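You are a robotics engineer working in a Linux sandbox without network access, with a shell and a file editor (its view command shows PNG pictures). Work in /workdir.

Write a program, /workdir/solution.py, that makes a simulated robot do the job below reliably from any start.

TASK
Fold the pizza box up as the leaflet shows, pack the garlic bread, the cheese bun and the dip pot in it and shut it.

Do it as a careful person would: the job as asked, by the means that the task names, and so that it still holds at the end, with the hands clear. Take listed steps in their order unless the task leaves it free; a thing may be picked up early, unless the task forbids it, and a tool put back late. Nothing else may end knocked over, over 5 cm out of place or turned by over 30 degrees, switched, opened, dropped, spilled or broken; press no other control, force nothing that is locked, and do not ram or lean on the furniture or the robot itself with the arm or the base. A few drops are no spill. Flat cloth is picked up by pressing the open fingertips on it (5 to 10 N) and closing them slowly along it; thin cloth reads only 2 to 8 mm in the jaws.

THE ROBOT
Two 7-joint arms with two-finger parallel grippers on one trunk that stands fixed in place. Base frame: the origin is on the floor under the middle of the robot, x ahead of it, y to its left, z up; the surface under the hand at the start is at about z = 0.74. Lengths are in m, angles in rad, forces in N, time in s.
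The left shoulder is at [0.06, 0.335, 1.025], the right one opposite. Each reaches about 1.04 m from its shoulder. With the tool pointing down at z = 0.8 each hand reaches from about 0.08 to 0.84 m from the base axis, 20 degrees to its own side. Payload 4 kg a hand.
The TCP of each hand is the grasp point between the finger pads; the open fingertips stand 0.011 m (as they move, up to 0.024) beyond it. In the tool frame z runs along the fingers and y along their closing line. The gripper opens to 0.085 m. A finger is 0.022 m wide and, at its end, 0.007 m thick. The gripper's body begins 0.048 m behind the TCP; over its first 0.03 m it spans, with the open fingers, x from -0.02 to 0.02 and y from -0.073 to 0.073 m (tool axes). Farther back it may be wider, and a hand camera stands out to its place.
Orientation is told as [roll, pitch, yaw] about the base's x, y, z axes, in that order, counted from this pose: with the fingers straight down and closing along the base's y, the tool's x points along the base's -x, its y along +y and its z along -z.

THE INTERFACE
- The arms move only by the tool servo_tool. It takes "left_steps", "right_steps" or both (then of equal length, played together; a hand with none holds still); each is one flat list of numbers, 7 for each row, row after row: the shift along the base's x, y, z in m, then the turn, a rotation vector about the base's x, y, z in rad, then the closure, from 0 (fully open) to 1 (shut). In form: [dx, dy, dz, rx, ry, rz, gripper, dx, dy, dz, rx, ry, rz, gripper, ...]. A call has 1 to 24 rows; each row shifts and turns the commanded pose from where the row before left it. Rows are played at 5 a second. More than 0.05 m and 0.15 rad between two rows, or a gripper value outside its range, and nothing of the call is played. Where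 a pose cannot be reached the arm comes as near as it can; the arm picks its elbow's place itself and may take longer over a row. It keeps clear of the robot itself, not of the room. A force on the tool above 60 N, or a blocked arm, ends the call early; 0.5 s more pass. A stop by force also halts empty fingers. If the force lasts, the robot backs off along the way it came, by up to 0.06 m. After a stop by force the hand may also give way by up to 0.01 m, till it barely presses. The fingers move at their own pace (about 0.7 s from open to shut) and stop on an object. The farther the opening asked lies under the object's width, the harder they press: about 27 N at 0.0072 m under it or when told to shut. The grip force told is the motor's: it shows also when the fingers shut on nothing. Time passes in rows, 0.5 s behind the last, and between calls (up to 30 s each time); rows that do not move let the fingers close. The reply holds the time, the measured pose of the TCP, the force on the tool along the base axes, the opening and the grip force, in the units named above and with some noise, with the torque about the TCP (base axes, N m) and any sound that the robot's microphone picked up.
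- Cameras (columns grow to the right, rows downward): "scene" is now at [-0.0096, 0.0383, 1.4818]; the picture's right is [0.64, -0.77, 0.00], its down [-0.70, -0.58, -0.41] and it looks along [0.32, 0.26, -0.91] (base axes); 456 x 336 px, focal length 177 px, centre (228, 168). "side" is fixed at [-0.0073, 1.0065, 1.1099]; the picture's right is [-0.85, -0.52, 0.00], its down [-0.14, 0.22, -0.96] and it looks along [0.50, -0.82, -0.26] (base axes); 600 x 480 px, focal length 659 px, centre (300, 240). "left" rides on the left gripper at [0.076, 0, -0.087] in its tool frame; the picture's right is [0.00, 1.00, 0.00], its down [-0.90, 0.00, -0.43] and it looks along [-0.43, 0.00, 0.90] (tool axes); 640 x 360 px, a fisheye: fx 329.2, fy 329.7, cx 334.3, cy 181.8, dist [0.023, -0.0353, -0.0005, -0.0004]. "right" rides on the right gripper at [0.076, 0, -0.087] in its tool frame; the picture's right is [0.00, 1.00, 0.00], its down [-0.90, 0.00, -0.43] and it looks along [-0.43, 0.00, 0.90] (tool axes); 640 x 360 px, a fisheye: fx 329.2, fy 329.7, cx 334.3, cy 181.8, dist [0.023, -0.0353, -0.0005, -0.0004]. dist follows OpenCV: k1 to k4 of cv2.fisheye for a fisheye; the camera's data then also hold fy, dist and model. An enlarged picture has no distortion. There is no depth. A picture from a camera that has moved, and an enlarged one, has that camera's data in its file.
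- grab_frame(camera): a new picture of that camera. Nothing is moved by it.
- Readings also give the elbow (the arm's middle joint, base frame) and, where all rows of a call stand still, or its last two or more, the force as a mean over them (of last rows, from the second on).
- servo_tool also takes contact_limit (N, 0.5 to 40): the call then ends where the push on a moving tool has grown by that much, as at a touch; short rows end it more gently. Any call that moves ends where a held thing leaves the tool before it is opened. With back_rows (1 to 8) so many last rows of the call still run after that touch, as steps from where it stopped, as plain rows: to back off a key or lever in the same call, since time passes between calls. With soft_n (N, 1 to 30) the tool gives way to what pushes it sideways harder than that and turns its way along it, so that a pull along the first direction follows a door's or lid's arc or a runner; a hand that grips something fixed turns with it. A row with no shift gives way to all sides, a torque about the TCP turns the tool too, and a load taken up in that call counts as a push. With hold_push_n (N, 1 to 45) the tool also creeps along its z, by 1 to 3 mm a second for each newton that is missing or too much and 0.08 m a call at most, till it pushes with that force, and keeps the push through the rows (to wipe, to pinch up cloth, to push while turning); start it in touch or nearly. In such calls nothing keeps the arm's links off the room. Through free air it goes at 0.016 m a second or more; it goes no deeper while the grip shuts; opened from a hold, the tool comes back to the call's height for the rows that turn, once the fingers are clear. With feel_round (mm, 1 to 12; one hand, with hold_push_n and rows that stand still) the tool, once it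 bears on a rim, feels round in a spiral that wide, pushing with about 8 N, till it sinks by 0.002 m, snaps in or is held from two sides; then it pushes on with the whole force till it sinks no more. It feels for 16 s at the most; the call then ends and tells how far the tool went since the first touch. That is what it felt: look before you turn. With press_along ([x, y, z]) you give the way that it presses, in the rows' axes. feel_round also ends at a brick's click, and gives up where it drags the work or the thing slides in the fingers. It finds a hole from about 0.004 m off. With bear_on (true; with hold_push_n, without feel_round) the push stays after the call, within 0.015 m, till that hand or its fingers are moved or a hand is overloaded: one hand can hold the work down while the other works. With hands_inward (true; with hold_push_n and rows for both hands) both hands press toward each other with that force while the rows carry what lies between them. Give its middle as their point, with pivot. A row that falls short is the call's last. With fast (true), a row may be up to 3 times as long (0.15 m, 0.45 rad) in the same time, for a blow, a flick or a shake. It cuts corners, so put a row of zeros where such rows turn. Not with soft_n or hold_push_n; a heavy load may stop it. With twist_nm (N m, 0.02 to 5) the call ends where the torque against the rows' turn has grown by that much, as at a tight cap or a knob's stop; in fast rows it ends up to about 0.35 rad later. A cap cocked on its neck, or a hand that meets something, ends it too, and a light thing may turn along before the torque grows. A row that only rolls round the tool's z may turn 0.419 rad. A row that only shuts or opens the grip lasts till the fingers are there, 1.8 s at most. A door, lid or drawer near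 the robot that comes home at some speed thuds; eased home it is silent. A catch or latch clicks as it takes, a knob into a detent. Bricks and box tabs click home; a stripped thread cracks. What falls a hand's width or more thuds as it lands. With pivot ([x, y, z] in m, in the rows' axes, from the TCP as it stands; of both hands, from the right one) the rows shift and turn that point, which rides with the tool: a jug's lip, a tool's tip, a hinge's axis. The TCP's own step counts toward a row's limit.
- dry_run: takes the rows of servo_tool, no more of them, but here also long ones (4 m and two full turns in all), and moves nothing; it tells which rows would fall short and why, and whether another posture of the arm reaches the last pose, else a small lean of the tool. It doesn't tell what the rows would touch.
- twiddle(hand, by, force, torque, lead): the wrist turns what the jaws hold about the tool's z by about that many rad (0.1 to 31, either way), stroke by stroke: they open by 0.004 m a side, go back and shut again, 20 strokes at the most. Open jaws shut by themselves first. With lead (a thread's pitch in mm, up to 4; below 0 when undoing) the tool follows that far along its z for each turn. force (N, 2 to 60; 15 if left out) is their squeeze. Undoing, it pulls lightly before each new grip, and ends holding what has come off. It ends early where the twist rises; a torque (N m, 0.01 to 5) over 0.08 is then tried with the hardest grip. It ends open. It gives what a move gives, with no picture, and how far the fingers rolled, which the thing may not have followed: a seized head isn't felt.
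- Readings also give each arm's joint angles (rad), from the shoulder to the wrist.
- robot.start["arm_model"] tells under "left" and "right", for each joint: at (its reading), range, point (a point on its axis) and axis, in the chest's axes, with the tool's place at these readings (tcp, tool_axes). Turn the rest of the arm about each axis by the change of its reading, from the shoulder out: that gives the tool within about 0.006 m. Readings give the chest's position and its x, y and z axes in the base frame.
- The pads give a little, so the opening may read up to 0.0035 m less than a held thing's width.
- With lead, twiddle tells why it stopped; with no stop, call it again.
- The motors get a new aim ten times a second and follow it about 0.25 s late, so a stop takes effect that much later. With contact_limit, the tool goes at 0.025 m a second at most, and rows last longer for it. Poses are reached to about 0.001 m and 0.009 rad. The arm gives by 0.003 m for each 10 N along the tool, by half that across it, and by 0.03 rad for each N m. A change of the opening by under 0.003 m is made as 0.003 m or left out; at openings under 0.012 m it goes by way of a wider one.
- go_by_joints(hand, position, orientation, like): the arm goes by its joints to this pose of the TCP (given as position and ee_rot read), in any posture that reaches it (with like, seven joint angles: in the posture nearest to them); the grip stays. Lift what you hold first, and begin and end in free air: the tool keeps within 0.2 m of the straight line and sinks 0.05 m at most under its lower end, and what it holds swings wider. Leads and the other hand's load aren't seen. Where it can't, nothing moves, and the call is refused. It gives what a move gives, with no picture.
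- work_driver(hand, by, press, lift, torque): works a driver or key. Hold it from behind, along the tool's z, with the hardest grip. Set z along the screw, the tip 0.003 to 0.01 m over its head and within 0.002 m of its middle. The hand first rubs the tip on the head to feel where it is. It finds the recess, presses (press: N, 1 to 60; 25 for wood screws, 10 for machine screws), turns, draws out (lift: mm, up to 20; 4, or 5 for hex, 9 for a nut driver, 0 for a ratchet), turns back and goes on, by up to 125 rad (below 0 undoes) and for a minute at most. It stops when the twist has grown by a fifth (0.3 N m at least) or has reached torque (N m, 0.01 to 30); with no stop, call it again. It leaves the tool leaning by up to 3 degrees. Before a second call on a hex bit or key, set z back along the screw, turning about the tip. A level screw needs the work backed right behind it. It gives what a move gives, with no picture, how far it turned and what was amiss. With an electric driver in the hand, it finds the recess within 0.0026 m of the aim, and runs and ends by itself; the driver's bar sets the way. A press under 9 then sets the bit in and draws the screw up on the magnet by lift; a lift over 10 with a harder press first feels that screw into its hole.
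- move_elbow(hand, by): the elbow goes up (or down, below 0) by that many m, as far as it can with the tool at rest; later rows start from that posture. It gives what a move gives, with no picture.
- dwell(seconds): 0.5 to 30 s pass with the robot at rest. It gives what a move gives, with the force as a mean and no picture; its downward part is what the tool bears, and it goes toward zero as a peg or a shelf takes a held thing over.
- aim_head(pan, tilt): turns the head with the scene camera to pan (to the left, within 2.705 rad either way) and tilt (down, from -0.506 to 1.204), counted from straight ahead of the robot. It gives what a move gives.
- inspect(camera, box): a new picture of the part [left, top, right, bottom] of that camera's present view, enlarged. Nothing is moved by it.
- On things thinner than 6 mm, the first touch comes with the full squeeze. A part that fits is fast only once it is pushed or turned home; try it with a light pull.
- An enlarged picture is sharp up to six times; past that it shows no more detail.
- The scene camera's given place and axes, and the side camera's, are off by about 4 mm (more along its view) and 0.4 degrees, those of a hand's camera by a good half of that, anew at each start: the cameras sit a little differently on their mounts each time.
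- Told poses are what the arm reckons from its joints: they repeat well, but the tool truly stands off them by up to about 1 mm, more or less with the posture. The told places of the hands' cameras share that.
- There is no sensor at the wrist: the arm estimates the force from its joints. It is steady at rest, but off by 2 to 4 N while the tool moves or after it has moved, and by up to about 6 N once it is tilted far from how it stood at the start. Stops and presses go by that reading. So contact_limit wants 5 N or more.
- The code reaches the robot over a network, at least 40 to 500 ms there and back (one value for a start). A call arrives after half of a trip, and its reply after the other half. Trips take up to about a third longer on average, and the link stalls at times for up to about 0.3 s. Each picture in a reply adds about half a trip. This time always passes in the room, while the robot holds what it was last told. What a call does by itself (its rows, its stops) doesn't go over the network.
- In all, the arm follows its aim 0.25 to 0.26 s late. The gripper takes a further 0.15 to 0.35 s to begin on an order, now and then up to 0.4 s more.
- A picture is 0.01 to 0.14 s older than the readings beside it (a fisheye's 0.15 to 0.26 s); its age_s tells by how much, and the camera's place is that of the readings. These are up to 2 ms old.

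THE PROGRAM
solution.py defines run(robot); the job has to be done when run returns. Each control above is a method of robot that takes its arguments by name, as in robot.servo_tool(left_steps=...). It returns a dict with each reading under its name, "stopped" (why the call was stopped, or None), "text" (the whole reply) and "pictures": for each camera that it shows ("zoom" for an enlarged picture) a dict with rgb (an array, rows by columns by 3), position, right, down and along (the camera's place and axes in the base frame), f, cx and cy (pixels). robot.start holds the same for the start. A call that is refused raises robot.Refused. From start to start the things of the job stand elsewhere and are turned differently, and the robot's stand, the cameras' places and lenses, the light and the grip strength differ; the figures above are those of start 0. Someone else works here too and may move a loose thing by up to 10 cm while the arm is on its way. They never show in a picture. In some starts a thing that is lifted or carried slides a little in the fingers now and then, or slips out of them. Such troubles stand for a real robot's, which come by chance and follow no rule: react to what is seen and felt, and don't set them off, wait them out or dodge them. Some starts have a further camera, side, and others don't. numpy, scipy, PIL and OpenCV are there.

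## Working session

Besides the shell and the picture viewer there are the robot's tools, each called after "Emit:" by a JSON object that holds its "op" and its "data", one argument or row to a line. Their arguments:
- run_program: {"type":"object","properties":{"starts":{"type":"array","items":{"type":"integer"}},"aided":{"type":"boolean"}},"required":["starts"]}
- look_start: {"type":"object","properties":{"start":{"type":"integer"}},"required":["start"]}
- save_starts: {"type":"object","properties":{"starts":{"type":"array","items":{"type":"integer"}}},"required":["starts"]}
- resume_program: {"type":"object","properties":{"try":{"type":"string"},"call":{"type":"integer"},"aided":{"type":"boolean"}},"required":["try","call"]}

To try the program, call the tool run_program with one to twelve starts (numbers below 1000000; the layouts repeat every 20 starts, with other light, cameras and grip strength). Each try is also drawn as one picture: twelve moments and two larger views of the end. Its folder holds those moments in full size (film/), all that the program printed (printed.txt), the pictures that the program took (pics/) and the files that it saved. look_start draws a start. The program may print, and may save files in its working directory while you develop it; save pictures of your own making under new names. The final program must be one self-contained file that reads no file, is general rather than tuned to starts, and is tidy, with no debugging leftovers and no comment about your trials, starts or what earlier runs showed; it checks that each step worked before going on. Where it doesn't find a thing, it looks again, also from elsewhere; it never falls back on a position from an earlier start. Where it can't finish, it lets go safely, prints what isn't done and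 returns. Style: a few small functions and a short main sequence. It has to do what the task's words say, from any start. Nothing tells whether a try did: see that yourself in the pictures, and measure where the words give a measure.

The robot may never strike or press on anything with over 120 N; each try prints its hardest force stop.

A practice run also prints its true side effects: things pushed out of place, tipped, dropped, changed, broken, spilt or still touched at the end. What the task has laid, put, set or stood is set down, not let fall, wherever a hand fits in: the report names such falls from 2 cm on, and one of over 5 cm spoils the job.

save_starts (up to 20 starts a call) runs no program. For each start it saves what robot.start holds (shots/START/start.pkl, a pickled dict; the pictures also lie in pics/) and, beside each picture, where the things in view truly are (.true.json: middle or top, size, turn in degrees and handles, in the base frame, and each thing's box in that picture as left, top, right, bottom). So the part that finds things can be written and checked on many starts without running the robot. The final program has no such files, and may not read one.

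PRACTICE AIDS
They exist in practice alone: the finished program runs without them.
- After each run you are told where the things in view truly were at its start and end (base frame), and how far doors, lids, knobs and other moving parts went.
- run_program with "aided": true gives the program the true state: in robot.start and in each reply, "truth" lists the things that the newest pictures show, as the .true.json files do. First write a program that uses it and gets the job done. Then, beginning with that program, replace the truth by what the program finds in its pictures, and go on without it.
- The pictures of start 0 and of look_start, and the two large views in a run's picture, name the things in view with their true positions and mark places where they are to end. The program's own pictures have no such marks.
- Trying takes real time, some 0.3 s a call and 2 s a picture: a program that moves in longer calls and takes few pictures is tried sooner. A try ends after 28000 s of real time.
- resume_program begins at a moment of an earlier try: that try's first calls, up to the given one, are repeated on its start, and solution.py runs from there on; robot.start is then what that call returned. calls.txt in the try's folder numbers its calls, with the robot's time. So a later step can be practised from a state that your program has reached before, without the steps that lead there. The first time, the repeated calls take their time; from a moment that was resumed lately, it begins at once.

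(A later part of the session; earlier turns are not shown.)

```bash
cd /workdir && cat src/1_arms.py && cat src/5_main.py src/6_run.py && cat dev/mk.sh dev/final.sh
```

```text
"""Folds a pizza box from its flat blank, packs the bread, the bun and the dip in it and shuts it.

Lengths are in mm and angles in degrees. Motions are written in the box's frame: the origin lies under the
middle of its floor, y points to the lid, x away from the robot and z up from the table. That frame is
mirrored when the lid lies to the right, and the hands are named after their end of the box: front and lid.
"""
import re
from contextlib import contextmanager, suppress
from dataclasses import dataclass
from itertools import product

import cv2
import numpy as np
from scipy.ndimage import distance_transform_edt
from scipy.spatial.distance import cdist
from scipy.spatial.transform import Rotation

TABLE = 740.0
HEAD_TILT = 1.02                                                        # rad
TOOL_DOWN = np.diag([-1.0, 1.0, -1.0])
ARM_GIVE = np.array([[0.62, 0, 0.25], [0, 0.5, 0], [0.25, 0, 0.65]])    # mm per N, base axes
SIGN = {'left': 1, 'right': -1}
NEAR_FAR = (('near', -1), ('far', 1))                                   # the box's sides and the signs of their x
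OTHER = {'front': 'lid', 'lid': 'front'}
POSTURE = [-0.5, 0.3, -0.3, 1.7, 0.1, 1.2, 1.8]                         # rad; from here an arm reaches all of the bench
INWARD = {'front': -90, 'lid': 90}                                      # yaw that turns a hand's camera to the other hand


class Trouble(Exception):
    """A step did not work."""


class Mishap(Trouble):
    """A motion was cut short, but may be tried again."""


# ---------------------------------------------------------------- poses and arms

def unit(angle):
    return np.array([np.cos(np.radians(angle)), np.sin(np.radians(angle))])


def turn(vector):
    return Rotation.from_rotvec(np.radians(vector)).as_matrix()


def wrap(angle, period=360):
    return (angle + period / 2) % period - period / 2


def at(x, y, z, yaw, lean=(0, 0), opening=0):
    """A hand's pose: the point between its fingertips, its yaw, the lean of its top toward x and y, its opening."""
    return np.array([x, y, z, yaw, *lean, opening], float)


def axes_of(pose):
    return turn([-pose[5], pose[4], 0]) @ turn([0, 0, pose[3]]) @ TOOL_DOWN


def pad_at(x, y, z, toward, yaw, lean, opening):
    """The pose in which the pad that lies `toward` has the inner edge of its tip at x, y, z."""
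    pose = at(x, y, z, yaw, lean, opening)
    closing = axes_of(pose)[:, 1]
    pose[:3] -= closing * np.sign(closing[:2] @ toward) * opening / 2
    return pose


def above(pose, z=100):
    return np.r_[pose[:2], max(z, pose[2]), pose[3:]]


def finger_reach(opening):
    """How far the fingertips stand beyond the TCP."""
    return np.sqrt(57.15 ** 2 - (opening / 2 - 5.27) ** 2) - 32.8


class Frame:
    """The box's frame at x, y of the base, with the lid to the left at heading 0."""

    def __init__(self, x, y, heading):
        self.place = np.array([x, y, wrap(heading)], float)
        self.mirror = 1 if unit(heading)[0] > 0 else -1
        self.origin = np.array([x, y, TABLE])
        self.axes = turn([0, 0, heading]) @ np.diag([self.mirror, 1, 1])

    def to_base(self, points):
        return self.origin + np.asarray(points, float) @ self.axes.T

    def from_base(self, points):
        return (np.asarray(points, float) - self.origin) @ self.axes

    def on_table(self, places):
        """x and y in this frame of places given by the base's x and y."""
        return (places - self.origin[:2]) @ self.axes[:2, :2]

    def side(self, hand):
        return 'left' if (hand == 'lid') == (self.mirror > 0) else 'right'


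class Arms:
    """Moves both hands along poses of the box's frame."""

    def __init__(self, robot):
        self.robot, self.reading, self.frame = robot, robot.start, Frame(450, 0, 0)
        self.aim = {side: self.measured(side) for side in SIGN}
        self.opening = {side: min(85, 1000 * self.reading[side + '_opening']) for side in self.aim}
        self.clicks = 0

    def measured(self, side):
        axes = Rotation.from_euler('xyz', self.reading[side + '_ee_rot']).as_matrix() @ TOOL_DOWN
        return 1000 * np.array(self.reading[side + '_position']), axes

    def read(self, hand, name):
        return self.reading[f'{self.frame.side(hand)}_{name}']

    def pose(self, hand):
        """The pose last asked for; its yaw counts the turns of the wrist."""
        side = self.frame.side(hand)
        tcp, axes = self.aim[side]
        tip = self.frame.from_base(tcp + axes[:, 2] * finger_reach(self.opening[side]))
        axes = self.frame.axes.T @ axes @ np.diag([1, self.frame.mirror, 1])
        lean = np.degrees(-axes[:2, 2] / np.sinc(np.arccos(min(1, -axes[2, 2])) / np.pi))
        upright = turn([lean[1], -lean[0], 0]) @ axes @ TOOL_DOWN
        wrist = np.sign(INWARD[hand]) * (137 - np.degrees(self.read(hand, 'joint angles')[6]))
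        yaw = wrist + wrap(np.degrees(np.arctan2(upright[1, 0], upright[0, 0])) - wrist)
        return at(*tip, yaw, lean, self.opening[side])

    def push(self, *force):
        """What to add to a pose in touch so that the hand pushes with this force."""
        return np.r_[self.frame.axes.T @ ARM_GIVE @ self.frame.axes @ force, 0, 0, 0, 0]

    def row(self, hand, pose):
        side = self.frame.side(hand)
        axes = self.frame.axes @ axes_of(pose) @ np.diag([1, self.frame.mirror, 1])
        tcp = self.frame.to_base(pose[:3]) - axes[:, 2] * finger_reach(pose[6])
        last_tcp, last_axes = self.aim[side]
        shift = np.round((tcp - last_tcp) / 1000, 4)        # the robot takes four decimals
        spin = np.round(Rotation.from_matrix(axes @ last_axes.T).as_rotvec(), 4)
        self.aim[side] = last_tcp + 1000 * shift, Rotation.from_rotvec(spin).as_matrix() @ last_axes
        self.opening[side] = pose[6]
        return np.r_[shift, spin, np.clip(1 - pose[6] / 85, 0, 1)].tolist()

    def move(self, paths, step=35, swing=8, rest=0, carrying=False):
        """Takes each hand through its pose or list of poses, `step` mm and `swing` degrees a row at most."""
        last = {hand: self.pose(hand) for hand in OTHER}
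        paths = {hand: np.atleast_2d(path) for hand, path in paths.items()}
        todo = []
        for i in range(max(map(len, paths.values()))):
            goal = {**last, **{hand: path[min(i, len(path) - 1)] for hand, path in paths.items()}}
            ways = [goal[hand] - last[hand] for hand in paths]
            rows = int(max(max(np.linalg.norm(w[:3]) / step, np.linalg.norm(w[3:6]) / swing) for w in ways) + 0.999)
            todo += [{hand: last[hand] + (goal[hand] - last[hand]) * t for hand in goal}
                     for t in np.linspace(0, 1, max(rows, 1) + 1)[1:]]
            last = goal
        todo += [last] * rest
        moving = list(paths)
        while todo:
            played = self.play(todo[:24], moving, carrying)
            if played < len(todo[:24]):
                moving = list(OTHER)
            todo = todo[played:]

    def play(self, poses, hands, carrying):
        """Plays one call and tells how many of its rows are done."""
        steps = {self.frame.side(hand) + '_steps': sum((self.row(hand, p[hand]) for p in poses), []) for hand in hands}
        self.note(self.robot.servo_tool(**steps))
        text, stopped = self.reading['text'], self.reading['stopped']
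        if not stopped and 'out of reach' not in text:
            return len(poses)
        self.aim = {side: self.measured(side) for side in self.aim}
        if 'held thing left' not in text:
            raise Mishap(f'an arm was stopped ({stopped or "out of reach"})')
        if carrying:
            raise Mishap('the food slipped from the fingers')
        return int(re.search(r'in row (\d+)', text)[1]) - 1

    def note(self, reading):
        self.reading = reading
        self.clicks += ' '.join(re.findall(r'heard: .*', reading['text'])).count('click')

    def wait(self, seconds):
        self.note(self.robot.dwell(seconds=seconds))

    def settle(self, hand):
        """Waits till the fingers have come to rest."""
        openings = []
        while len(openings) < 3 or (np.ptp(openings[-3:]) > 0.0006 and len(openings) < 12):
            self.wait(1)
            openings.append(self.read(hand, 'opening'))

    def shoulder(self, hand):
        return np.array([60, 335 * SIGN[self.frame.side(hand)]])

    def reaches(self, hand, places, spare=0):
        return abs(np.linalg.norm(places - self.shoulder(hand), axis=-1) - 472) < 222 - spare

    def retire(self, hands=('front', 'lid')):
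        """Lifts the hands straight up and takes them out of the head camera's way."""
        self.move({hand: above(self.pose(hand)) for hand in hands}, step=20)
        self.move({hand: at(0, {'front': -300, 'lid': 440}[hand], 160, INWARD[hand]) for hand in hands})

    def let_go(self, hands=('front', 'lid')):
        self.move({hand: np.r_[self.pose(hand)[:6], min(85, self.pose(hand)[6] + 16)] for hand in hands}, rest=5)
        self.retire(hands)

    def stand_back(self, hands=('front', 'lid')):
        """Takes raised hands out to the table's ends."""
        spots = {hand: self.frame.from_base([450, 470 * SIGN[self.frame.side(hand)], TABLE + 240]) for hand in hands}
        self.move({hand: at(*spot, INWARD[hand], opening=85) for hand, spot in spots.items()})

    def take_posture(self):
        """Brings both arms, by their joints, to the table's ends and into the posture to work from."""
        for side, sign in SIGN.items():
            with suppress(self.robot.Refused):
                self.note(self.robot.go_by_joints(hand=side, position=[0.45, 0.47 * sign, TABLE / 1000 + 0.25],
                                                  orientation=[0, 0, sign * np.pi / 2], like=POSTURE))
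                self.aim[side] = self.measured(side)


def attempt(arms, motion, *details):
    """Makes a motion; if it is cut short, the hands let go and the caller's next look tells what is left to do."""
    try:
        motion(arms, *details)
    except Mishap as mishap:
        print(f'{mishap}; looking again')
        arms.let_go()


# ---------------------------------------------------------------- the job

SIDES = [Flap(f'{name} side', 'front', (s * 81.4, 0), (s, 0), 48, -90, (-s * 44, 0), -35) for name, s in NEAR_FAR]
WINGS = [Flap(f'{name} wing', 'lid', (s * 77, 230), (s, 0), 39, 90, (-s * 44, 230), 20) for name, s in NEAR_FAR]
LID_FLAP = Flap('flap', 'lid', (0, 297.8), (0, 1), 39, 0, (0, 170))


def make_room(arms, eyes, tolerances=(30,) * 5):
    """Sees that no food is in the way and that the box lies on the bench, where both hands reach all of it."""
    if clear_bench(arms, eyes):
        arms.retire()
        eyes.locate()
    for within in tolerances:
        off = arms.frame.place - eyes.bench.place
        if np.hypot(*off[:2]) < within and abs(wrap(off[2])) < within / 3:
            return
        slide_box(arms, eyes.bench, is_flat(eyes.box))
        eyes.box.update(zip(PLACE, eyes.bench.place + eyes.bias))
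        eyes.locate()
    raise Trouble('cannot slide the box into reach')


def bend(arms, eyes, crease, least, motion, *details, to=None):
    """Repeats a motion till the crease stays bent by `least` degrees; a motion `to` an angle goes further each time."""
    along = [name for name, panel in PANELS.items() if panel[0] == crease and name not in ('lid', *eyes.locked)]
    for more in (0, 3, 6, 8):
        make_room(arms, eyes)
        attempt(arms, motion, *details, *([to + more] if to else []))
        if eyes.locate(crease, *along)[crease] >= least:
            return
    raise Trouble(f'the {crease} stays at {eyes.box[crease]:.0f} degrees')


def lay_out(arms, eyes):
    arms.take_posture()
    arms.stand_back()
    eyes.survey()
    arms.frame = eyes.bench
    arms.retire(['front'])
    eyes.locate()
    make_room(arms, eyes, (12, 12, 12, 16, 20, 25, 30, 30))
    eyes.calibrate()


def raise_sides(arms, eyes):
    for side in SIDES:
        bend(arms, eyes, side.name, 40, lift_flap, side)
        bend(arms, eyes, side.name, 81, overbend, side, 45, 15, to=153)


def turn_in_front_ears(arms, eyes):
    for name, side in reversed(NEAR_FAR):
        bend(arms, eyes, f'{name} front ear', 80, swing_ear, 'front', side, to=155)
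    for side in SIDES:
        bend(arms, eyes, side.name, 81, overbend, side, 60, 6, to=94)


def raise_front_wall(arms, eyes):
    bend(arms, eyes, 'front', 28, raise_front, to=52)


def lock_front_wall(arms, eyes):
    clicks = arms.clicks
    eyes.lock('top', 'inner')
    for x in (0, 0, -45, 45):
        if arms.clicks == clicks:
            bend(arms, eyes, 'front', 80, roll_front)
        attempt(arms, press_front, x)
        eyes.locate()
        if arms.clicks >= clicks + 2:
            break
    if arms.clicks == clicks:
        raise Trouble('the tabs do not click into their slots')
    eyes.lock('front', 'near side', 'far side', 'near front ear', 'far front ear')


def turn_in_back_ears(arms, eyes):
    for name, side in reversed(NEAR_FAR):
        bend(arms, eyes, f'{name} back ear', 80, swing_ear, 'lid', side, to=155)


def raise_wings_and_flap(arms, eyes):
    for wing in WINGS:
        bend(arms, eyes, wing.name, 35, lift_flap, wing)
        bend(arms, eyes, wing.name, 91, overbend, wing, 45, 6, to=164)
    bend(arms, eyes, 'flap', 40, lift_flap, LID_FLAP)


def raise_back_wall(arms, eyes):
    bend(arms, eyes, 'back', 25, raise_back, eyes.box['flap'])


def pack_food(arms, eyes):
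    for name in FOODS:
        pack(arms, eyes, name)


def shut_box(arms, eyes):
    for _ in range(3):
        attempt(arms, shut_lid)
        arms.wait(5)
        eyes.box.update(back=90, lid=90, flap=90)
        box = eyes.locate('lid', 'back')
        if box['back'] + box['lid'] > 170:
            return
    raise Trouble('the lid does not stay shut')


STEPS = [lay_out, raise_sides, turn_in_front_ears, raise_front_wall, lock_front_wall,
         turn_in_back_ears, raise_wings_and_flap, raise_back_wall, pack_food, shut_box]


def run(robot):
    arms = Arms(robot)
    eyes = Eyes(arms)
    for done, step in enumerate(STEPS):
        try:
            step(arms, eyes)
        except (Trouble, robot.Refused) as trouble:
            print(f'Stopped: {trouble}. Not done:', ', '.join(left.__name__.replace('_', ' ') for left in STEPS[done:]))
            with suppress(Trouble, robot.Refused):
                arms.let_go()
            return
    print('The box is folded, packed and shut.')
#!/bin/bash
# [EXP=file] mk.sh WRAP [LAST] [TRY CALL]
cd /workdir; (cat src/[1-5]_*.py dev/$1 ${EXP:+dev/$EXP}; echo "LAST=${2:-99}"; if [ -n "$3" ]; then echo "RESUME=('$3',$4)"; else echo "RESUME=()"; fi) > solution.py; python3 -m py_compile solution.py
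#!/bin/bash
cd /workdir; cat src/[1-6]_*.py > solution.py; python3 -m py_compile solution.py; wc -l solution.py
```

Emit:
{"op": "run_program", "data": {
  "starts": [101,102,105,106,107,108,111,112]
}}

```text
start 101: the program ran to its end; ended at 1049 s after 442 calls; force stops 0; side effects: none; picture: runs/081_start101/film.png
truly, at the start (base frame, m): pizza box middle [0.669, -0.014, 0.741], turned -178.0 degrees; garlic bread middle [0.487, 0.177, 0.751], turned 25.0 degrees; pizza box inside top [0.669, -0.016, 0.743], turned -178.0 degrees; cheese bun middle [0.43, 0.066, 0.753], turned -160.0 degrees; dip pot middle [0.447, -0.147, 0.753], turned -94.0 degrees; pizza box right lid wing middle [0.583, -0.238, 0.741], turned to 0.0 degrees (shut 90.0, open 0.0); pizza box right back ear middle [0.568, -0.129, 0.741], turned to 0.0 degrees (shut 90.0, open 0.0); pizza box lid middle [0.678, -0.23, 0.741], turned to 0.0 degrees (shut 90.0, open 0.0); pizza box back wall middle [0.674, -0.125, 0.741], turned to -0.0 degrees (shut 90.0, open 0.0); pizza box lid flap middle [0.683, -0.331, 0.741], turned to 0.0 degrees (shut 90.0, open 0.0); pizza box right side middle [0.563, -0.019, 0.741], turned to 0.0 degrees (shut 90.0, open 0.0); pizza box right front ear middle [0.559, 0.093, 0.741], turned to -0.0 degrees (shut 90.0, open 0.0); pizza box inner wall middle [0.662, 0.151, 0.741], turned to 0.0 degrees (shut 90.0, open 0.0); pizza box left lid wing middle [0.774, -0.229, 0.741], turned to 0.0 degrees (shut 90.0, open 0.0); pizza box wall top middle [0.663, 0.124, 0.741], turned to 0.0 degrees (shut 90.0, open 0.0); pizza box front wall middle [0.664, 0.096, 0.741], turned to -0.0 degrees (shut 90.0, open 0.0)
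truly, at the end (base frame, m): pizza box middle [0.536, 0.077, 0.741], turned -177.0 degrees; garlic bread middle [0.542, 0.03, 0.754], turned 5.0 degrees; pizza box inside top [0.536, 0.076, 0.743], turned -177.0 degrees; cheese bun middle [0.5, 0.1, 0.756], turned -161.0 degrees; dip pot middle [0.571, 0.106, 0.756], turned -97.0 degrees; pizza box wall top middle [0.531, 0.161, 0.79], turned to 88.5 degrees (shut 90.0, open 0.0); pizza box front wall middle [0.531, 0.164, 0.766], turned to 89.4 degrees (shut 90.0, open 0.0); pizza box inner wall middle [0.532, 0.157, 0.766], turned to 90.6 degrees (shut 90.0, open 0.0); pizza box lid flap middle [0.532, 0.152, 0.77], turned to 87.2 degrees (shut 90.0, open 0.0); pizza box right front ear middle [0.479, 0.158, 0.766], turned to 89.6 degrees (shut 90.0, open 0.0); pizza box left front ear middle [0.584, 0.163, 0.766], turned to 89.6 degrees (shut 90.0, open 0.0); pizza box lid middle [0.536, 0.07, 0.79], turned to 92.4 degrees (shut 90.0, open 0.0); pizza box right lid wing middle [0.461, 0.069, 0.771], turned to 96.1 degrees (shut 90.0, open 0.0); pizza box right side middle [0.454, 0.073, 0.766], turned to 89.2 degrees (shut 90.0, open 0.0); pizza box left lid wing middle [0.611, 0.077, 0.771], turned to 97.0 degrees (shut 90.0, open 0.0); pizza box left side middle [0.618, 0.082, 0.766], turned to 89.2 degrees (shut 90.0, open 0.0)
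truly, parts that move: pizza box right lid wing turns from 90 (shut) to 0 (open) degrees: 0 at the start, 0 to 163.6 on the way, 96.1 at the end; pizza box right back ear turns from 90 (shut) to 0 (open) degrees: 0 at the start, -34.4 to 157.8 on the way, 89.8 at the end; pizza box lid turns from 90 (shut) to 0 (open) degrees: 0 at the start, -0.7 to 92.4 on the way, 92.4 at the end; pizza box back wall turns from 90 (shut) to 0 (open) degrees: -0 at the start, -0.1 to 90.6 on the way, 87.4 at the end; pizza box lid flap turns from 90 (shut) to 0 (open) degrees: 0 at the start, 0 to 119.5 on the way, 87.2 at the end; pizza box right side turns from 90 (shut) to 0 (open) degrees: 0 at the start, 0 to 148.3 on the way, 89.2 at the end; pizza box right front ear turns from 90 (shut) to 0 (open) degrees: -0 at the start, -34.4 to 155 on the way, 89.6 at the end; pizza box inner wall turns from 90 (shut) to 0 (open) degrees: 0 at the start, 0 to 109.3 on the way, 90.6 at the end
The box is folded, packed and shut.

start 102: the program ran to its end; ended at 1173 s after 668 calls; force stops 0; side effects: none; picture: runs/081_start102/film.png
truly, at the start (base frame, m): pizza box middle [0.633, -0.053, 0.741], turned 168.0 degrees; garlic bread middle [0.469, 0.117, 0.751], turned -92.0 degrees; pizza box inside top [0.633, -0.055, 0.743], turned 168.0 degrees; cheese bun middle [0.426, -0.019, 0.753], turned 141.0 degrees; dip pot middle [0.43, -0.161, 0.753], turned 55.0 degrees; pizza box right front ear middle [0.553, 0.078, 0.741], turned to 0.0 degrees (shut 90.0, open 0.0); pizza box right lid wing middle [0.495, -0.249, 0.741], turned to 0.0 degrees (shut 90.0, open 0.0); pizza box right back ear middle [0.508, -0.14, 0.742], turned to 0.0 degrees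 (shut 90.0, open 0.0); pizza box lid middle [0.59, -0.265, 0.741], turned to -0.0 degrees (shut 90.0, open 0.0); pizza box inner wall middle [0.667, 0.108, 0.741], turned to 0.0 degrees (shut 90.0, open 0.0); pizza box back wall middle [0.611, -0.162, 0.741], turned to -0.0 degrees (shut 90.0, open 0.0); pizza box wall top middle [0.661, 0.082, 0.741], turned to 0.0 degrees (shut 90.0, open 0.0); pizza box front wall middle [0.656, 0.055, 0.741], turned to -0.0 degrees (shut 90.0, open 0.0); pizza box lid flap middle [0.569, -0.364, 0.741], turned to 0.0 degrees (shut 90.0, open 0.0); pizza box right side middle [0.53, -0.032, 0.741], turned to 0.0 degrees (shut 90.0, open 0.0); pizza box left lid wing middle [0.683, -0.288, 0.741], turned to 0.0 degrees (shut 90.0, open 0.0)
truly, at the end (base frame, m): pizza box middle [0.542, 0.08, 0.741], turned -179.0 degrees; garlic bread middle [0.551, 0.031, 0.754], turned -179.0 degrees; pizza box inside top [0.542, 0.078, 0.743], turned -179.0 degrees; cheese bun middle [0.511, 0.104, 0.756], turned 129.0 degrees; dip pot middle [0.581, 0.105, 0.756], turned 57.0 degrees; pizza box wall top middle [0.541, 0.163, 0.79], turned to 88.6 degrees (shut 90.0, open 0.0); pizza box front wall middle [0.541, 0.166, 0.766], turned to 89.4 degrees (shut 90.0, open 0.0); pizza box inner wall middle [0.541, 0.159, 0.766], turned to 90.5 degrees (shut 90.0, open 0.0); pizza box lid flap middle [0.541, 0.155, 0.77], turned to 87.6 degrees (shut 90.0, open 0.0); pizza box right front ear middle [0.488, 0.162, 0.766], turned to 89.6 degrees (shut 90.0, open 0.0); pizza box left front ear middle [0.594, 0.164, 0.766], turned to 89.6 degrees (shut 90.0, open 0.0); pizza box lid middle [0.542, 0.073, 0.79], turned to 92.0 degrees (shut 90.0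, open 0.0); pizza box right lid wing middle [0.467, 0.075, 0.771], turned to 96.0 degrees (shut 90.0, open 0.0); pizza box right side middle [0.46, 0.079, 0.766], turned to 89.2 degrees (shut 90.0, open 0.0); pizza box left lid wing middle [0.617, 0.077, 0.771], turned to 96.3 degrees (shut 90.0, open 0.0); pizza box left side middle [0.624, 0.08, 0.766], turned to 89.2 degrees (shut 90.0, open 0.0)
truly, parts that move: pizza box right front ear turns from 90 (shut) to 0 (open) degrees: 0 at the start, -30.7 to 155.4 on the way, 89.6 at the end; pizza box right lid wing turns from 90 (shut) to 0 (open) degrees: 0 at the start, 0 to 164.1 on the way, 96 at the end; pizza box right back ear turns from 90 (shut) to 0 (open) degrees: 0 at the start, -30.6 to 158 on the way, 91.1 at the end; pizza box lid turns from 90 (shut) to 0 (open) degrees: -0 at the start, -0.8 to 92 on the way, 92 at the end; pizza box inner wall turns from 90 (shut) to 0 (open) degrees: 0 at the start, 0 to 109.3 on the way, 90.5 at the end; pizza box back wall turns from 90 (shut) to 0 (open) degrees: -0 at the start, -0.1 to 90.6 on the way, 87.8 at the end; pizza box wall top turns from 90 (shut) to 0 (open) degrees: 0 at the start, 0 to 98.4 on the way, 88.6 at the end; pizza box front wall turns from 90 (shut) to 0 (open) degrees: -0 at the start, -0 to 90.8 on the way, 89.4 at the end
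the food slipped from the fingers; looking again
The box is folded, packed and shut.

start 105: the program ran to its end; ended at 1478 s after 745 calls; force stops 0; side effects: none; picture: runs/081_start105/film.png
truly, at the start (base frame, m): pizza box middle [0.664, -0.052, 0.741], turned -180.0 degrees; garlic bread middle [0.465, 0.168, 0.751], turned 45.0 degrees; pizza box inside top [0.664, -0.054, 0.743], turned -180.0 degrees; cheese bun middle [0.464, -0.123, 0.753], turned 86.0 degrees; dip pot middle [0.429, -0.321, 0.753], turned -31.0 degrees; pizza box right front ear middle [0.557, 0.06, 0.741], turned to -0.0 degrees (shut 90.0, open 0.0); pizza box inner wall middle [0.662, 0.113, 0.741], turned to 0.0 degrees (shut 90.0, open 0.0); pizza box wall top middle [0.663, 0.086, 0.741], turned to -0.0 degrees (shut 90.0, open 0.0); pizza box front wall middle [0.663, 0.059, 0.741], turned to -0.0 degrees (shut 90.0, open 0.0); pizza box right lid wing middle [0.569, -0.272, 0.741], turned to 0.0 degrees (shut 90.0, open 0.0); pizza box right side middle [0.558, -0.053, 0.741], turned to 0.0 degrees (shut 90.0, open 0.0); pizza box lid flap middle [0.666, -0.369, 0.741], turned to 0.0 degrees (shut 90.0, open 0.0); pizza box lid middle [0.665, -0.268, 0.741], turned to 0.0 degrees (shut 90.0, open 0.0); pizza box right back ear middle [0.559, -0.163, 0.741], turned to 0.0 degrees (shut 90.0, open 0.0); pizza box left front ear middle [0.768, 0.061, 0.741], turned to -0.0 degrees (shut 90.0, open 0.0); pizza box back wall middle [0.664, -0.163, 0.741], turned to -0.0 degrees (shut 90.0, open 0.0)
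truly, at the end (base frame, m): pizza box middle [0.532, 0.046, 0.741], turned -179.0 degrees; garlic bread middle [0.534, -0.003, 0.754], turned -1.0 degrees; pizza box inside top [0.532, 0.045, 0.743], turned -179.0 degrees; cheese bun middle [0.51, 0.224, 0.753], turned 78.0 degrees; dip pot middle [0.66, 0.384, 0.753], turned -34.0 degrees; pizza box lid flap middle [0.536, -0.209, 0.884], turned to 60.1 degrees (shut 90.0, open 0.0); pizza box wall top middle [0.531, 0.13, 0.79], turned to 89.6 degrees (shut 90.0, open 0.0); pizza box front wall middle [0.531, 0.133, 0.766], turned to 89.4 degrees (shut 90.0, open 0.0); pizza box inner wall middle [0.531, 0.126, 0.766], turned to 89.5 degrees (shut 90.0, open 0.0); pizza box lid middle [0.535, -0.145, 0.818], turned to -1.0 degrees (shut 90.0, open 0.0); pizza box left front ear middle [0.584, 0.13, 0.766], turned to 89.6 degrees (shut 90.0, open 0.0); pizza box right front ear middle [0.479, 0.129, 0.766], turned to 89.6 degrees (shut 90.0, open 0.0); pizza box right lid wing middle [0.459, -0.138, 0.835], turned to 93.5 degrees (shut 90.0, open 0.0); pizza box left lid wing middle [0.61, -0.136, 0.834], turned to 95.1 degrees (shut 90.0, open 0.0); pizza box left side middle [0.614, 0.047, 0.766], turned to 89.5 degrees (shut 90.0, open 0.0); pizza box right side middle [0.451, 0.045, 0.766], turned to 89.5 degrees (shut 90.0, open 0.0)
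truly, parts that move: pizza box right front ear turns from 90 (shut) to 0 (open) degrees: -0 at the start, -38.7 to 154.8 on the way, 89.6 at the end; pizza box inner wall turns from 90 (shut) to 0 (open) degrees: 0 at the start, 0 to 108.4 on the way, 89.5 at the end; pizza box wall top turns from 90 (shut) to 0 (open) degrees: -0 at the start, -0 to 98.3 on the way, 89.6 at the end; pizza box front wall turns from 90 (shut) to 0 (open) degrees: -0 at the start, -0 to 90.6 on the way, 89.4 at the end; pizza box right lid wing turns from 90 (shut) to 0 (open) degrees: 0 at the start, 0 to 159.5 on the way, 93.5 at the end; pizza box right side turns from 90 (shut) to 0 (open) degrees: 0 at the start, 0 to 149.3 on the way, 89.5 at the end; pizza box lid flap turns from 90 (shut) to 0 (open) degrees: 0 at the start, 0 to 119.5 on the way, 60.1 at the end; pizza box lid turns from 90 (shut) to 0 (open) degrees: 0 at the start, -1 to 13.4 on the way, -1 at the end
the dip is not where it was; looking again
the food slipped from the fingers; looking again
the food slipped from the fingers; looking again
no hold on the bun; looking again
no hold on the bun; looking again
no hold on the bun; looking again
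no hold on the bun; looking again
no hold on the bun; looking again
Stopped: the bun is not in the box. Not done: pack food, shut box

start 106: the program ran to its end; ended at 868 s after 440 calls; force stops 0; side effects: none; picture: runs/081_start106/film.png
truly, at the start (base frame, m): pizza box middle [0.497, 0.044, 0.741], turned -172.0 degrees; garlic bread middle [0.406, 0.319, 0.751], turned 70.0 degrees; pizza box inside top [0.497, 0.043, 0.743], turned -172.0 degrees; cheese bun middle [0.319, 0.005, 0.753], turned 13.0 degrees; dip pot middle [0.346, -0.17, 0.753], turned -59.0 degrees; pizza box back wall middle [0.513, -0.065, 0.741], turned to -0.0 degrees (shut 90.0, open 0.0); pizza box lid middle [0.527, -0.17, 0.741], turned to 0.0 degrees (shut 90.0, open 0.0); pizza box left back ear middle [0.617, -0.05, 0.741], turned to 0.0 degrees (shut 90.0, open 0.0); pizza box left lid wing middle [0.622, -0.16, 0.741], turned to 0.0 degrees (shut 90.0, open 0.0); pizza box right back ear middle [0.408, -0.08, 0.741], turned to 0.0 degrees (shut 90.0, open 0.0); pizza box right lid wing middle [0.433, -0.186, 0.741], turned to 0.0 degrees (shut 90.0, open 0.0); pizza box lid flap middle [0.541, -0.27, 0.741], turned to 0.0 degrees (shut 90.0, open 0.0); pizza box left side middle [0.602, 0.059, 0.741], turned to 0.0 degrees (shut 90.0, open 0.0); pizza box inner wall middle [0.474, 0.208, 0.741], turned to 0.0 degrees (shut 90.0, open 0.0); pizza box right side middle [0.392, 0.029, 0.741], turned to 0.0 degrees (shut 90.0, open 0.0); leaflet middle [0.801, -0.011, 0.873], turned -103.0 degrees
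truly, at the end (base frame, m): pizza box middle [0.454, 0.085, 0.741], turned -177.0 degrees; garlic bread middle [0.459, 0.038, 0.754], turned 3.0 degrees; pizza box inside top [0.454, 0.084, 0.743], turned -177.0 degrees; cheese bun middle [0.418, 0.109, 0.756], turned 13.0 degrees; dip pot middle [0.488, 0.112, 0.756], turned -54.0 degrees; pizza box wall top middle [0.449, 0.169, 0.79], turned to 90.4 degrees (shut 90.0, open 0.0); pizza box front wall middle [0.449, 0.172, 0.766], turned to 89.4 degrees (shut 90.0, open 0.0); pizza box inner wall middle [0.449, 0.165, 0.766], turned to 88.7 degrees (shut 90.0, open 0.0); pizza box lid flap middle [0.449, 0.16, 0.768], turned to 86.5 degrees (shut 90.0, open 0.0); pizza box left front ear middle [0.501, 0.172, 0.765], turned to 89.6 degrees (shut 90.0, open 0.0); pizza box right front ear middle [0.396, 0.165, 0.766], turned to 89.6 degrees (shut 90.0, open 0.0); pizza box lid middle [0.454, 0.078, 0.789], turned to 93.1 degrees (shut 90.0, open 0.0); pizza box left side middle [0.535, 0.09, 0.766], turned to 90.3 degrees (shut 90.0, open 0.0); pizza box left lid wing middle [0.529, 0.086, 0.77], turned to 95.4 degrees (shut 90.0, open 0.0); pizza box right side middle [0.372, 0.08, 0.766], turned to 89.3 degrees (shut 90.0, open 0.0); pizza box right lid wing middle [0.379, 0.077, 0.77], turned to 95.3 degrees (shut 90.0, open 0.0)
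truly, parts that move: pizza box back wall turns from 90 (shut) to 0 (open) degrees: -0 at the start, -0.1 to 90.6 on the way, 87.4 at the end; pizza box lid turns from 90 (shut) to 0 (open) degrees: 0 at the start, -0.8 to 93.1 on the way, 93.1 at the end; pizza box left back ear turns from 90 (shut) to 0 (open) degrees: 0 at the start, -68.5 to 160.2 on the way, 89.4 at the end; pizza box left lid wing turns from 90 (shut) to 0 (open) degrees: 0 at the start, 0 to 163.8 on the way, 95.4 at the end; pizza box right back ear turns from 90 (shut) to 0 (open) degrees: 0 at the start, -54.8 to 158 on the way, 89.4 at the end; pizza box right lid wing turns from 90 (shut) to 0 (open) degrees: 0 at the start, 0 to 163.7 on the way, 95.3 at the end; pizza box lid flap turns from 90 (shut) to 0 (open) degrees: 0 at the start, 0 to 121.2 on the way, 86.5 at the end; pizza box left side turns from 90 (shut) to 0 (open) degrees: 0 at the start, 0 to 157.8 on the way, 90.3 at the end
The box is folded, packed and shut.

start 107: the program ran to its end; ended at 886 s after 441 calls; force stops 0; side effects: none; picture: runs/081_start107/film.png
truly, at the start (base frame, m): pizza box middle [0.526, -0.073, 0.741], turned 178.0 degrees; garlic bread middle [0.349, 0.13, 0.751], turned -99.0 degrees; pizza box inside top [0.526, -0.075, 0.743], turned 178.0 degrees; cheese bun middle [0.342, -0.089, 0.753], turned -100.0 degrees; dip pot middle [0.341, -0.173, 0.753], turned 42.0 degrees; pizza box lid middle [0.519, -0.289, 0.741], turned to 0.0 degrees (shut 90.0, open 0.0); pizza box right lid wing middle [0.423, -0.29, 0.741], turned to 0.0 degrees (shut 90.0, open 0.0); pizza box back wall middle [0.522, -0.184, 0.741], turned to -0.0 degrees (shut 90.0, open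 0.0); pizza box right back ear middle [0.417, -0.18, 0.741], turned to 0.0 degrees (shut 90.0, open 0.0); pizza box lid flap middle [0.516, -0.39, 0.741], turned to 0.0 degrees (shut 90.0, open 0.0); pizza box right front ear middle [0.424, 0.042, 0.741], turned to -0.0 degrees (shut 90.0, open 0.0); pizza box left lid wing middle [0.614, -0.296, 0.741], turned to 0.0 degrees (shut 90.0, open 0.0); pizza box inner wall middle [0.531, 0.092, 0.741], turned to 0.0 degrees (shut 90.0, open 0.0); pizza box wall top middle [0.53, 0.065, 0.741], turned to -0.0 degrees (shut 90.0, open 0.0); pizza box front wall middle [0.529, 0.037, 0.741], turned to -0.0 degrees (shut 90.0, open 0.0); pizza box left back ear middle [0.628, -0.187, 0.741], turned to 0.0 degrees (shut 90.0, open 0.0)
truly, at the end (base frame, m): pizza box middle [0.449, 0.091, 0.741], turned -180.0 degrees; garlic bread middle [0.454, 0.043, 0.754], turned -180.0 degrees; pizza box inside top [0.449, 0.089, 0.743], turned -180.0 degrees; cheese bun middle [0.415, 0.116, 0.756], turned -161.0 degrees; dip pot middle [0.486, 0.116, 0.756], turned 42.0 degrees; pizza box wall top middle [0.449, 0.174, 0.79], turned to 90.4 degrees (shut 90.0, open 0.0); pizza box front wall middle [0.449, 0.177, 0.766], turned to 89.4 degrees (shut 90.0, open 0.0); pizza box inner wall middle [0.449, 0.17, 0.766], turned to 88.8 degrees (shut 90.0, open 0.0); pizza box lid flap middle [0.449, 0.166, 0.769], turned to 86.7 degrees (shut 90.0, open 0.0); pizza box right front ear middle [0.396, 0.174, 0.766], turned to 89.6 degrees (shut 90.0, open 0.0); pizza box left front ear middle [0.501, 0.174, 0.765], turned to 89.6 degrees (shut 90.0, open 0.0); pizza box lid middle [0.449, 0.084, 0.789], turned to 92.9 degrees (shut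 90.0, open 0.0); pizza box right lid wing middle [0.374, 0.086, 0.77], turned to 96.3 degrees (shut 90.0, open 0.0); pizza box left lid wing middle [0.524, 0.087, 0.77], turned to 96.4 degrees (shut 90.0, open 0.0); pizza box left side middle [0.53, 0.091, 0.766], turned to 90.3 degrees (shut 90.0, open 0.0); pizza box right side middle [0.367, 0.09, 0.766], turned to 89.3 degrees (shut 90.0, open 0.0)
truly, parts that move: pizza box lid turns from 90 (shut) to 0 (open) degrees: 0 at the start, -0.9 to 92.9 on the way, 92.9 at the end; pizza box right lid wing turns from 90 (shut) to 0 (open) degrees: 0 at the start, 0 to 164.8 on the way, 96.3 at the end; pizza box back wall turns from 90 (shut) to 0 (open) degrees: -0 at the start, -0.1 to 90.6 on the way, 87.4 at the end; pizza box right back ear turns from 90 (shut) to 0 (open) degrees: 0 at the start, -48.1 to 158.9 on the way, 89.4 at the end; pizza box lid flap turns from 90 (shut) to 0 (open) degrees: 0 at the start, 0 to 121.9 on the way, 86.7 at the end; pizza box right front ear turns from 90 (shut) to 0 (open) degrees: -0 at the start, -48.1 to 154.9 on the way, 89.6 at the end; pizza box left lid wing turns from 90 (shut) to 0 (open) degrees: 0 at the start, 0 to 165.2 on the way, 96.4 at the end; pizza box inner wall turns from 90 (shut) to 0 (open) degrees: 0 at the start, 0 to 109.4 on the way, 88.8 at the end
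The box is folded, packed and shut.

start 108: the program ran to its end; ended at 945 s after 435 calls; force stops 0; side effects: none; picture: runs/081_start108/film.png
truly, at the start (base frame, m): pizza box middle [0.463, 0.09, 0.741], turned -174.0 degrees; garlic bread middle [0.236, 0.094, 0.751], turned -81.0 degrees; pizza box inside top [0.463, 0.089, 0.743], turned -174.0 degrees; cheese bun middle [0.253, -0.045, 0.753], turned 25.0 degrees; dip pot middle [0.229, -0.185, 0.753], turned 29.0 degrees; pizza box inner wall middle [0.445, 0.254, 0.741], turned to 0.0 degrees (shut 90.0, open 0.0); pizza box wall top middle [0.448, 0.228, 0.741], turned to -0.0 degrees (shut 90.0, open 0.0); pizza box front wall middle [0.451, 0.2, 0.741], turned to -0.0 degrees (shut 90.0, open 0.0); pizza box left front ear middle [0.555, 0.214, 0.741], turned to -0.0 degrees (shut 90.0, open 0.0); pizza box lid flap middle [0.498, -0.225, 0.741], turned to 0.0 degrees (shut 90.0, open 0.0); pizza box right front ear middle [0.346, 0.19, 0.741], turned to -0.0 degrees (shut 90.0, open 0.0); pizza box lid middle [0.487, -0.125, 0.741], turned to 0.0 degrees (shut 90.0, open 0.0); pizza box left side middle [0.568, 0.102, 0.741], turned to 0.0 degrees (shut 90.0, open 0.0); pizza box right lid wing middle [0.392, -0.138, 0.741], turned to 0.0 degrees (shut 90.0, open 0.0); pizza box left lid wing middle [0.582, -0.117, 0.741], turned to 0.0 degrees (shut 90.0, open 0.0); pizza box right side middle [0.358, 0.079, 0.741], turned to 0.0 degrees (shut 90.0, open 0.0)
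truly, at the end (base frame, m): pizza box middle [0.433, 0.095, 0.741], turned -178.0 degrees; garlic bread middle [0.438, 0.047, 0.754], turned -178.0 degrees; pizza box inside top [0.433, 0.094, 0.743], turned -178.0 degrees; cheese bun middle [0.398, 0.119, 0.756], turned 25.0 degrees; dip pot middle [0.469, 0.121, 0.756], turned 34.0 degrees; pizza box wall top middle [0.431, 0.179, 0.79], turned to 90.1 degrees (shut 90.0, open 0.0); pizza box front wall middle [0.431, 0.182, 0.766], turned to 89.4 degrees (shut 90.0, open 0.0); pizza box inner wall middle [0.431, 0.175, 0.766], turned to 89.0 degrees (shut 90.0, open 0.0); pizza box lid flap middle [0.431, 0.171, 0.77], turned to 87.0 degrees (shut 90.0, open 0.0); pizza box right front ear middle [0.379, 0.177, 0.766], turned to 89.6 degrees (shut 90.0, open 0.0); pizza box left front ear middle [0.483, 0.18, 0.765], turned to 89.6 degrees (shut 90.0, open 0.0); pizza box lid middle [0.434, 0.088, 0.789], turned to 92.6 degrees (shut 90.0, open 0.0); pizza box left lid wing middle [0.509, 0.093, 0.771], turned to 96.0 degrees (shut 90.0, open 0.0); pizza box right lid wing middle [0.358, 0.089, 0.771], turned to 94.5 degrees (shut 90.0, open 0.0); pizza box left side middle [0.515, 0.098, 0.766], turned to 90.4 degrees (shut 90.0, open 0.0); pizza box right side middle [0.352, 0.093, 0.766], turned to 89.3 degrees (shut 90.0, open 0.0)
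truly, parts that move: pizza box inner wall turns from 90 (shut) to 0 (open) degrees: 0 at the start, 0 to 109.3 on the way, 89 at the end; pizza box wall top turns from 90 (shut) to 0 (open) degrees: -0 at the start, -0 to 98.3 on the way, 90.1 at the end; pizza box front wall turns from 90 (shut) to 0 (open) degrees: -0 at the start, -0 to 90.6 on the way, 89.4 at the end; pizza box left front ear turns from 90 (shut) to 0 (open) degrees: -0 at the start, -67.2 to 155.9 on the way, 89.6 at the end; pizza box lid flap turns from 90 (shut) to 0 (open) degrees: 0 at the start, 0 to 118.9 on the way, 87 at the end; pizza box right front ear turns from 90 (shut) to 0 (open) degrees: -0 at the start, -50.3 to 156.5 on the way, 89.6 at the end; pizza box lid turns from 90 (shut) to 0 (open) degrees: 0 at the start, -0.7 to 92.6 on the way, 92.6 at the end; pizza box left side turns from 90 (shut) to 0 (open) degrees: 0 at the start, 0 to 157.5 on the way, 90.4 at the end
The box is folded, packed and shut.

start 111: the program ran to its end; ended at 996 s after 440 calls; force stops 0; side effects: none; picture: runs/081_start111/film.png
truly, at the start (base frame, m): pizza box middle [0.581, -0.095, 0.741], turned 168.0 degrees; garlic bread middle [0.418, 0.064, 0.751], turned -105.0 degrees; pizza box inside top [0.581, -0.096, 0.743], turned 168.0 degrees; cheese bun middle [0.404, -0.244, 0.753], turned 57.0 degrees; dip pot middle [0.395, -0.066, 0.753], turned 47.0 degrees; pizza box lid middle [0.536, -0.306, 0.741], turned to 0.0 degrees (shut 90.0, open 0.0); pizza box right lid wing middle [0.442, -0.289, 0.741], turned to -0.0 degrees (shut 90.0, open 0.0); pizza box back wall middle [0.558, -0.203, 0.741], turned to -0.0 degrees (shut 90.0, open 0.0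); pizza box right back ear middle [0.455, -0.181, 0.741], turned to 0.0 degrees (shut 90.0, open 0.0); pizza box left lid wing middle [0.629, -0.329, 0.741], turned to 0.0 degrees (shut 90.0, open 0.0); pizza box lid flap middle [0.515, -0.405, 0.741], turned to 0.0 degrees (shut 90.0, open 0.0); pizza box left back ear middle [0.661, -0.224, 0.741], turned to 0.0 degrees (shut 90.0, open 0.0); pizza box right front ear middle [0.501, 0.037, 0.741], turned to 0.0 degrees (shut 90.0, open 0.0); pizza box right side middle [0.478, -0.073, 0.741], turned to 0.0 degrees (shut 90.0, open 0.0); pizza box left side middle [0.684, -0.117, 0.741], turned to -0.0 degrees (shut 90.0, open 0.0); pizza box inner wall middle [0.615, 0.067, 0.741], turned to -0.0 degrees (shut 90.0, open 0.0)
truly, at the end (base frame, m): pizza box middle [0.497, 0.08, 0.741], turned 178.0 degrees; garlic bread middle [0.497, 0.03, 0.754], turned 177.0 degrees; pizza box inside top [0.497, 0.078, 0.743], turned 178.0 degrees; cheese bun middle [0.461, 0.107, 0.756], turned 56.0 degrees; dip pot middle [0.534, 0.103, 0.756], turned 47.0 degrees; pizza box wall top middle [0.5, 0.164, 0.79], turned to 89.2 degrees (shut 90.0, open 0.0); pizza box front wall middle [0.5, 0.167, 0.766], turned to 89.4 degrees (shut 90.0, open 0.0); pizza box inner wall middle [0.5, 0.16, 0.766], turned to 89.9 degrees (shut 90.0, open 0.0); pizza box left front ear middle [0.552, 0.162, 0.766], turned to 89.6 degrees (shut 90.0, open 0.0); pizza box lid flap middle [0.499, 0.155, 0.77], turned to 87.1 degrees (shut 90.0, open 0.0); pizza box right front ear middle [0.447, 0.165, 0.766], turned to 89.6 degrees (shut 90.0, open 0.0); pizza box lid middle [0.496, 0.073, 0.79], turned to 92.5 degrees (shut 90.0, open 0.0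); pizza box left lid wing middle [0.572, 0.073, 0.771], turned to 95.7 degrees (shut 90.0, open 0.0); pizza box left side middle [0.578, 0.077, 0.766], turned to 89.2 degrees (shut 90.0, open 0.0); pizza box right lid wing middle [0.421, 0.079, 0.771], turned to 95.2 degrees (shut 90.0, open 0.0); pizza box right side middle [0.415, 0.083, 0.766], turned to 89.2 degrees (shut 90.0, open 0.0)
truly, parts that move: pizza box lid turns from 90 (shut) to 0 (open) degrees: 0 at the start, -0.7 to 92.5 on the way, 92.5 at the end; pizza box right lid wing turns from 90 (shut) to 0 (open) degrees: -0 at the start, -0 to 162.9 on the way, 95.2 at the end; pizza box back wall turns from 90 (shut) to 0 (open) degrees: -0 at the start, -0.1 to 90.6 on the way, 87.4 at the end; pizza box right back ear turns from 90 (shut) to 0 (open) degrees: 0 at the start, -39.9 to 156 on the way, 89.4 at the end; pizza box left lid wing turns from 90 (shut) to 0 (open) degrees: 0 at the start, 0 to 163.7 on the way, 95.7 at the end; pizza box lid flap turns from 90 (shut) to 0 (open) degrees: 0 at the start, 0 to 119.8 on the way, 87.1 at the end; pizza box left back ear turns from 90 (shut) to 0 (open) degrees: 0 at the start, -36 to 157.7 on the way, 89.4 at the end; pizza box right front ear turns from 90 (shut) to 0 (open) degrees: 0 at the start, -39.9 to 152.3 on the way, 89.6 at the end
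the food slipped from the fingers; looking again
The box is folded, packed and shut.

start 112: the program ran to its end; ended at 941 s after 441 calls; force stops 0; side effects: none; picture: runs/081_start112/film.png
truly, at the start (base frame, m): pizza box middle [0.462, 0.018, 0.741], turned -4.0 degrees; garlic bread middle [0.308, 0.176, 0.751], turned -97.0 degrees; pizza box inside top [0.462, 0.02, 0.743], turned -4.0 degrees; cheese bun middle [0.38, -0.257, 0.753], turned 124.0 degrees; dip pot middle [0.282, -0.022, 0.753], turned 155.0 degrees; pizza box inner wall middle [0.45, -0.147, 0.741], turned to 0.0 degrees (shut 90.0, open 0.0); pizza box wall top middle [0.452, -0.12, 0.741], turned to -0.0 degrees (shut 90.0, open 0.0); pizza box right front ear middle [0.559, -0.102, 0.741], turned to -0.0 degrees (shut 90.0, open 0.0); pizza box lid middle [0.479, 0.234, 0.741], turned to 0.0 degrees (shut 90.0, open 0.0); pizza box front wall middle [0.454, -0.093, 0.741], turned to -0.0 degrees (shut 90.0, open 0.0); pizza box right lid wing middle [0.574, 0.23, 0.741], turned to 0.0 degrees (shut 90.0, open 0.0); pizza box back wall middle [0.471, 0.128, 0.741], turned to -0.0 degrees (shut 90.0, open 0.0); pizza box right back ear middle [0.576, 0.12, 0.741], turned to 0.0 degrees (shut 90.0, open 0.0); pizza box left lid wing middle [0.383, 0.244, 0.741], turned to 0.0 degrees (shut 90.0, open 0.0); pizza box lid flap middle [0.486, 0.334, 0.741], turned to 0.0 degrees (shut 90.0, open 0.0); pizza box left back ear middle [0.365, 0.136, 0.741], turned to 0.0 degrees (shut 90.0, open 0.0)
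truly, at the end (base frame, m): pizza box middle [0.442, -0.086, 0.741], turned -3.0 degrees; garlic bread middle [0.449, -0.038, 0.754], turned -3.0 degrees; pizza box inside top [0.442, -0.085, 0.743], turned -3.0 degrees; cheese bun middle [0.407, -0.109, 0.756], turned 122.0 degrees; dip pot middle [0.479, -0.114, 0.756], turned 154.0 degrees; pizza box wall top middle [0.437, -0.17, 0.79], turned to 90.4 degrees (shut 90.0, open 0.0); pizza box front wall middle [0.437, -0.173, 0.766], turned to 89.4 degrees (shut 90.0, open 0.0); pizza box inner wall middle [0.437, -0.166, 0.766], turned to 88.7 degrees (shut 90.0, open 0.0); pizza box lid flap middle [0.437, -0.161, 0.77], turned to 86.9 degrees (shut 90.0, open 0.0); pizza box left front ear middle [0.385, -0.167, 0.766], turned to 89.6 degrees (shut 90.0, open 0.0); pizza box right front ear middle [0.489, -0.173, 0.765], turned to 89.6 degrees (shut 90.0, open 0.0); pizza box lid middle [0.442, -0.079, 0.789], turned to 92.7 degrees (shut 90.0, open 0.0); pizza box left lid wing middle [0.367, -0.078, 0.771], turned to 96.1 degrees (shut 90.0, open 0.0); pizza box left side middle [0.36, -0.082, 0.766], turned to 89.3 degrees (shut 90.0, open 0.0); pizza box right lid wing middle [0.517, -0.087, 0.771], turned to 95.4 degrees (shut 90.0, open 0.0); pizza box right side middle [0.523, -0.091, 0.766], turned to 90.7 degrees (shut 90.0, open 0.0)
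truly, parts that move: pizza box inner wall turns from 90 (shut) to 0 (open) degrees: 0 at the start, 0 to 108.9 on the way, 88.7 at the end; pizza box wall top turns from 90 (shut) to 0 (open) degrees: -0 at the start, -0 to 98.4 on the way, 90.4 at the end; pizza box right front ear turns from 90 (shut) to 0 (open) degrees: -0 at the start, -68.2 to 153.1 on the way, 89.6 at the end; pizza box lid turns from 90 (shut) to 0 (open) degrees: 0 at the start, -0.7 to 92.7 on the way, 92.7 at the end; pizza box front wall turns from 90 (shut) to 0 (open) degrees: -0 at the start, -0 to 90.6 on the way, 89.4 at the end; pizza box right lid wing turns from 90 (shut) to 0 (open) degrees: 0 at the start, 0 to 163.5 on the way, 95.4 at the end; pizza box back wall turns from 90 (shut) to 0 (open) degrees: -0 at the start, -0.1 to 90.6 on the way, 87.4 at the end; pizza box right back ear turns from 90 (shut) to 0 (open) degrees: 0 at the start, -68.2 to 158.5 on the way, 89.5 at the end
The box is folded, packed and shut.
```

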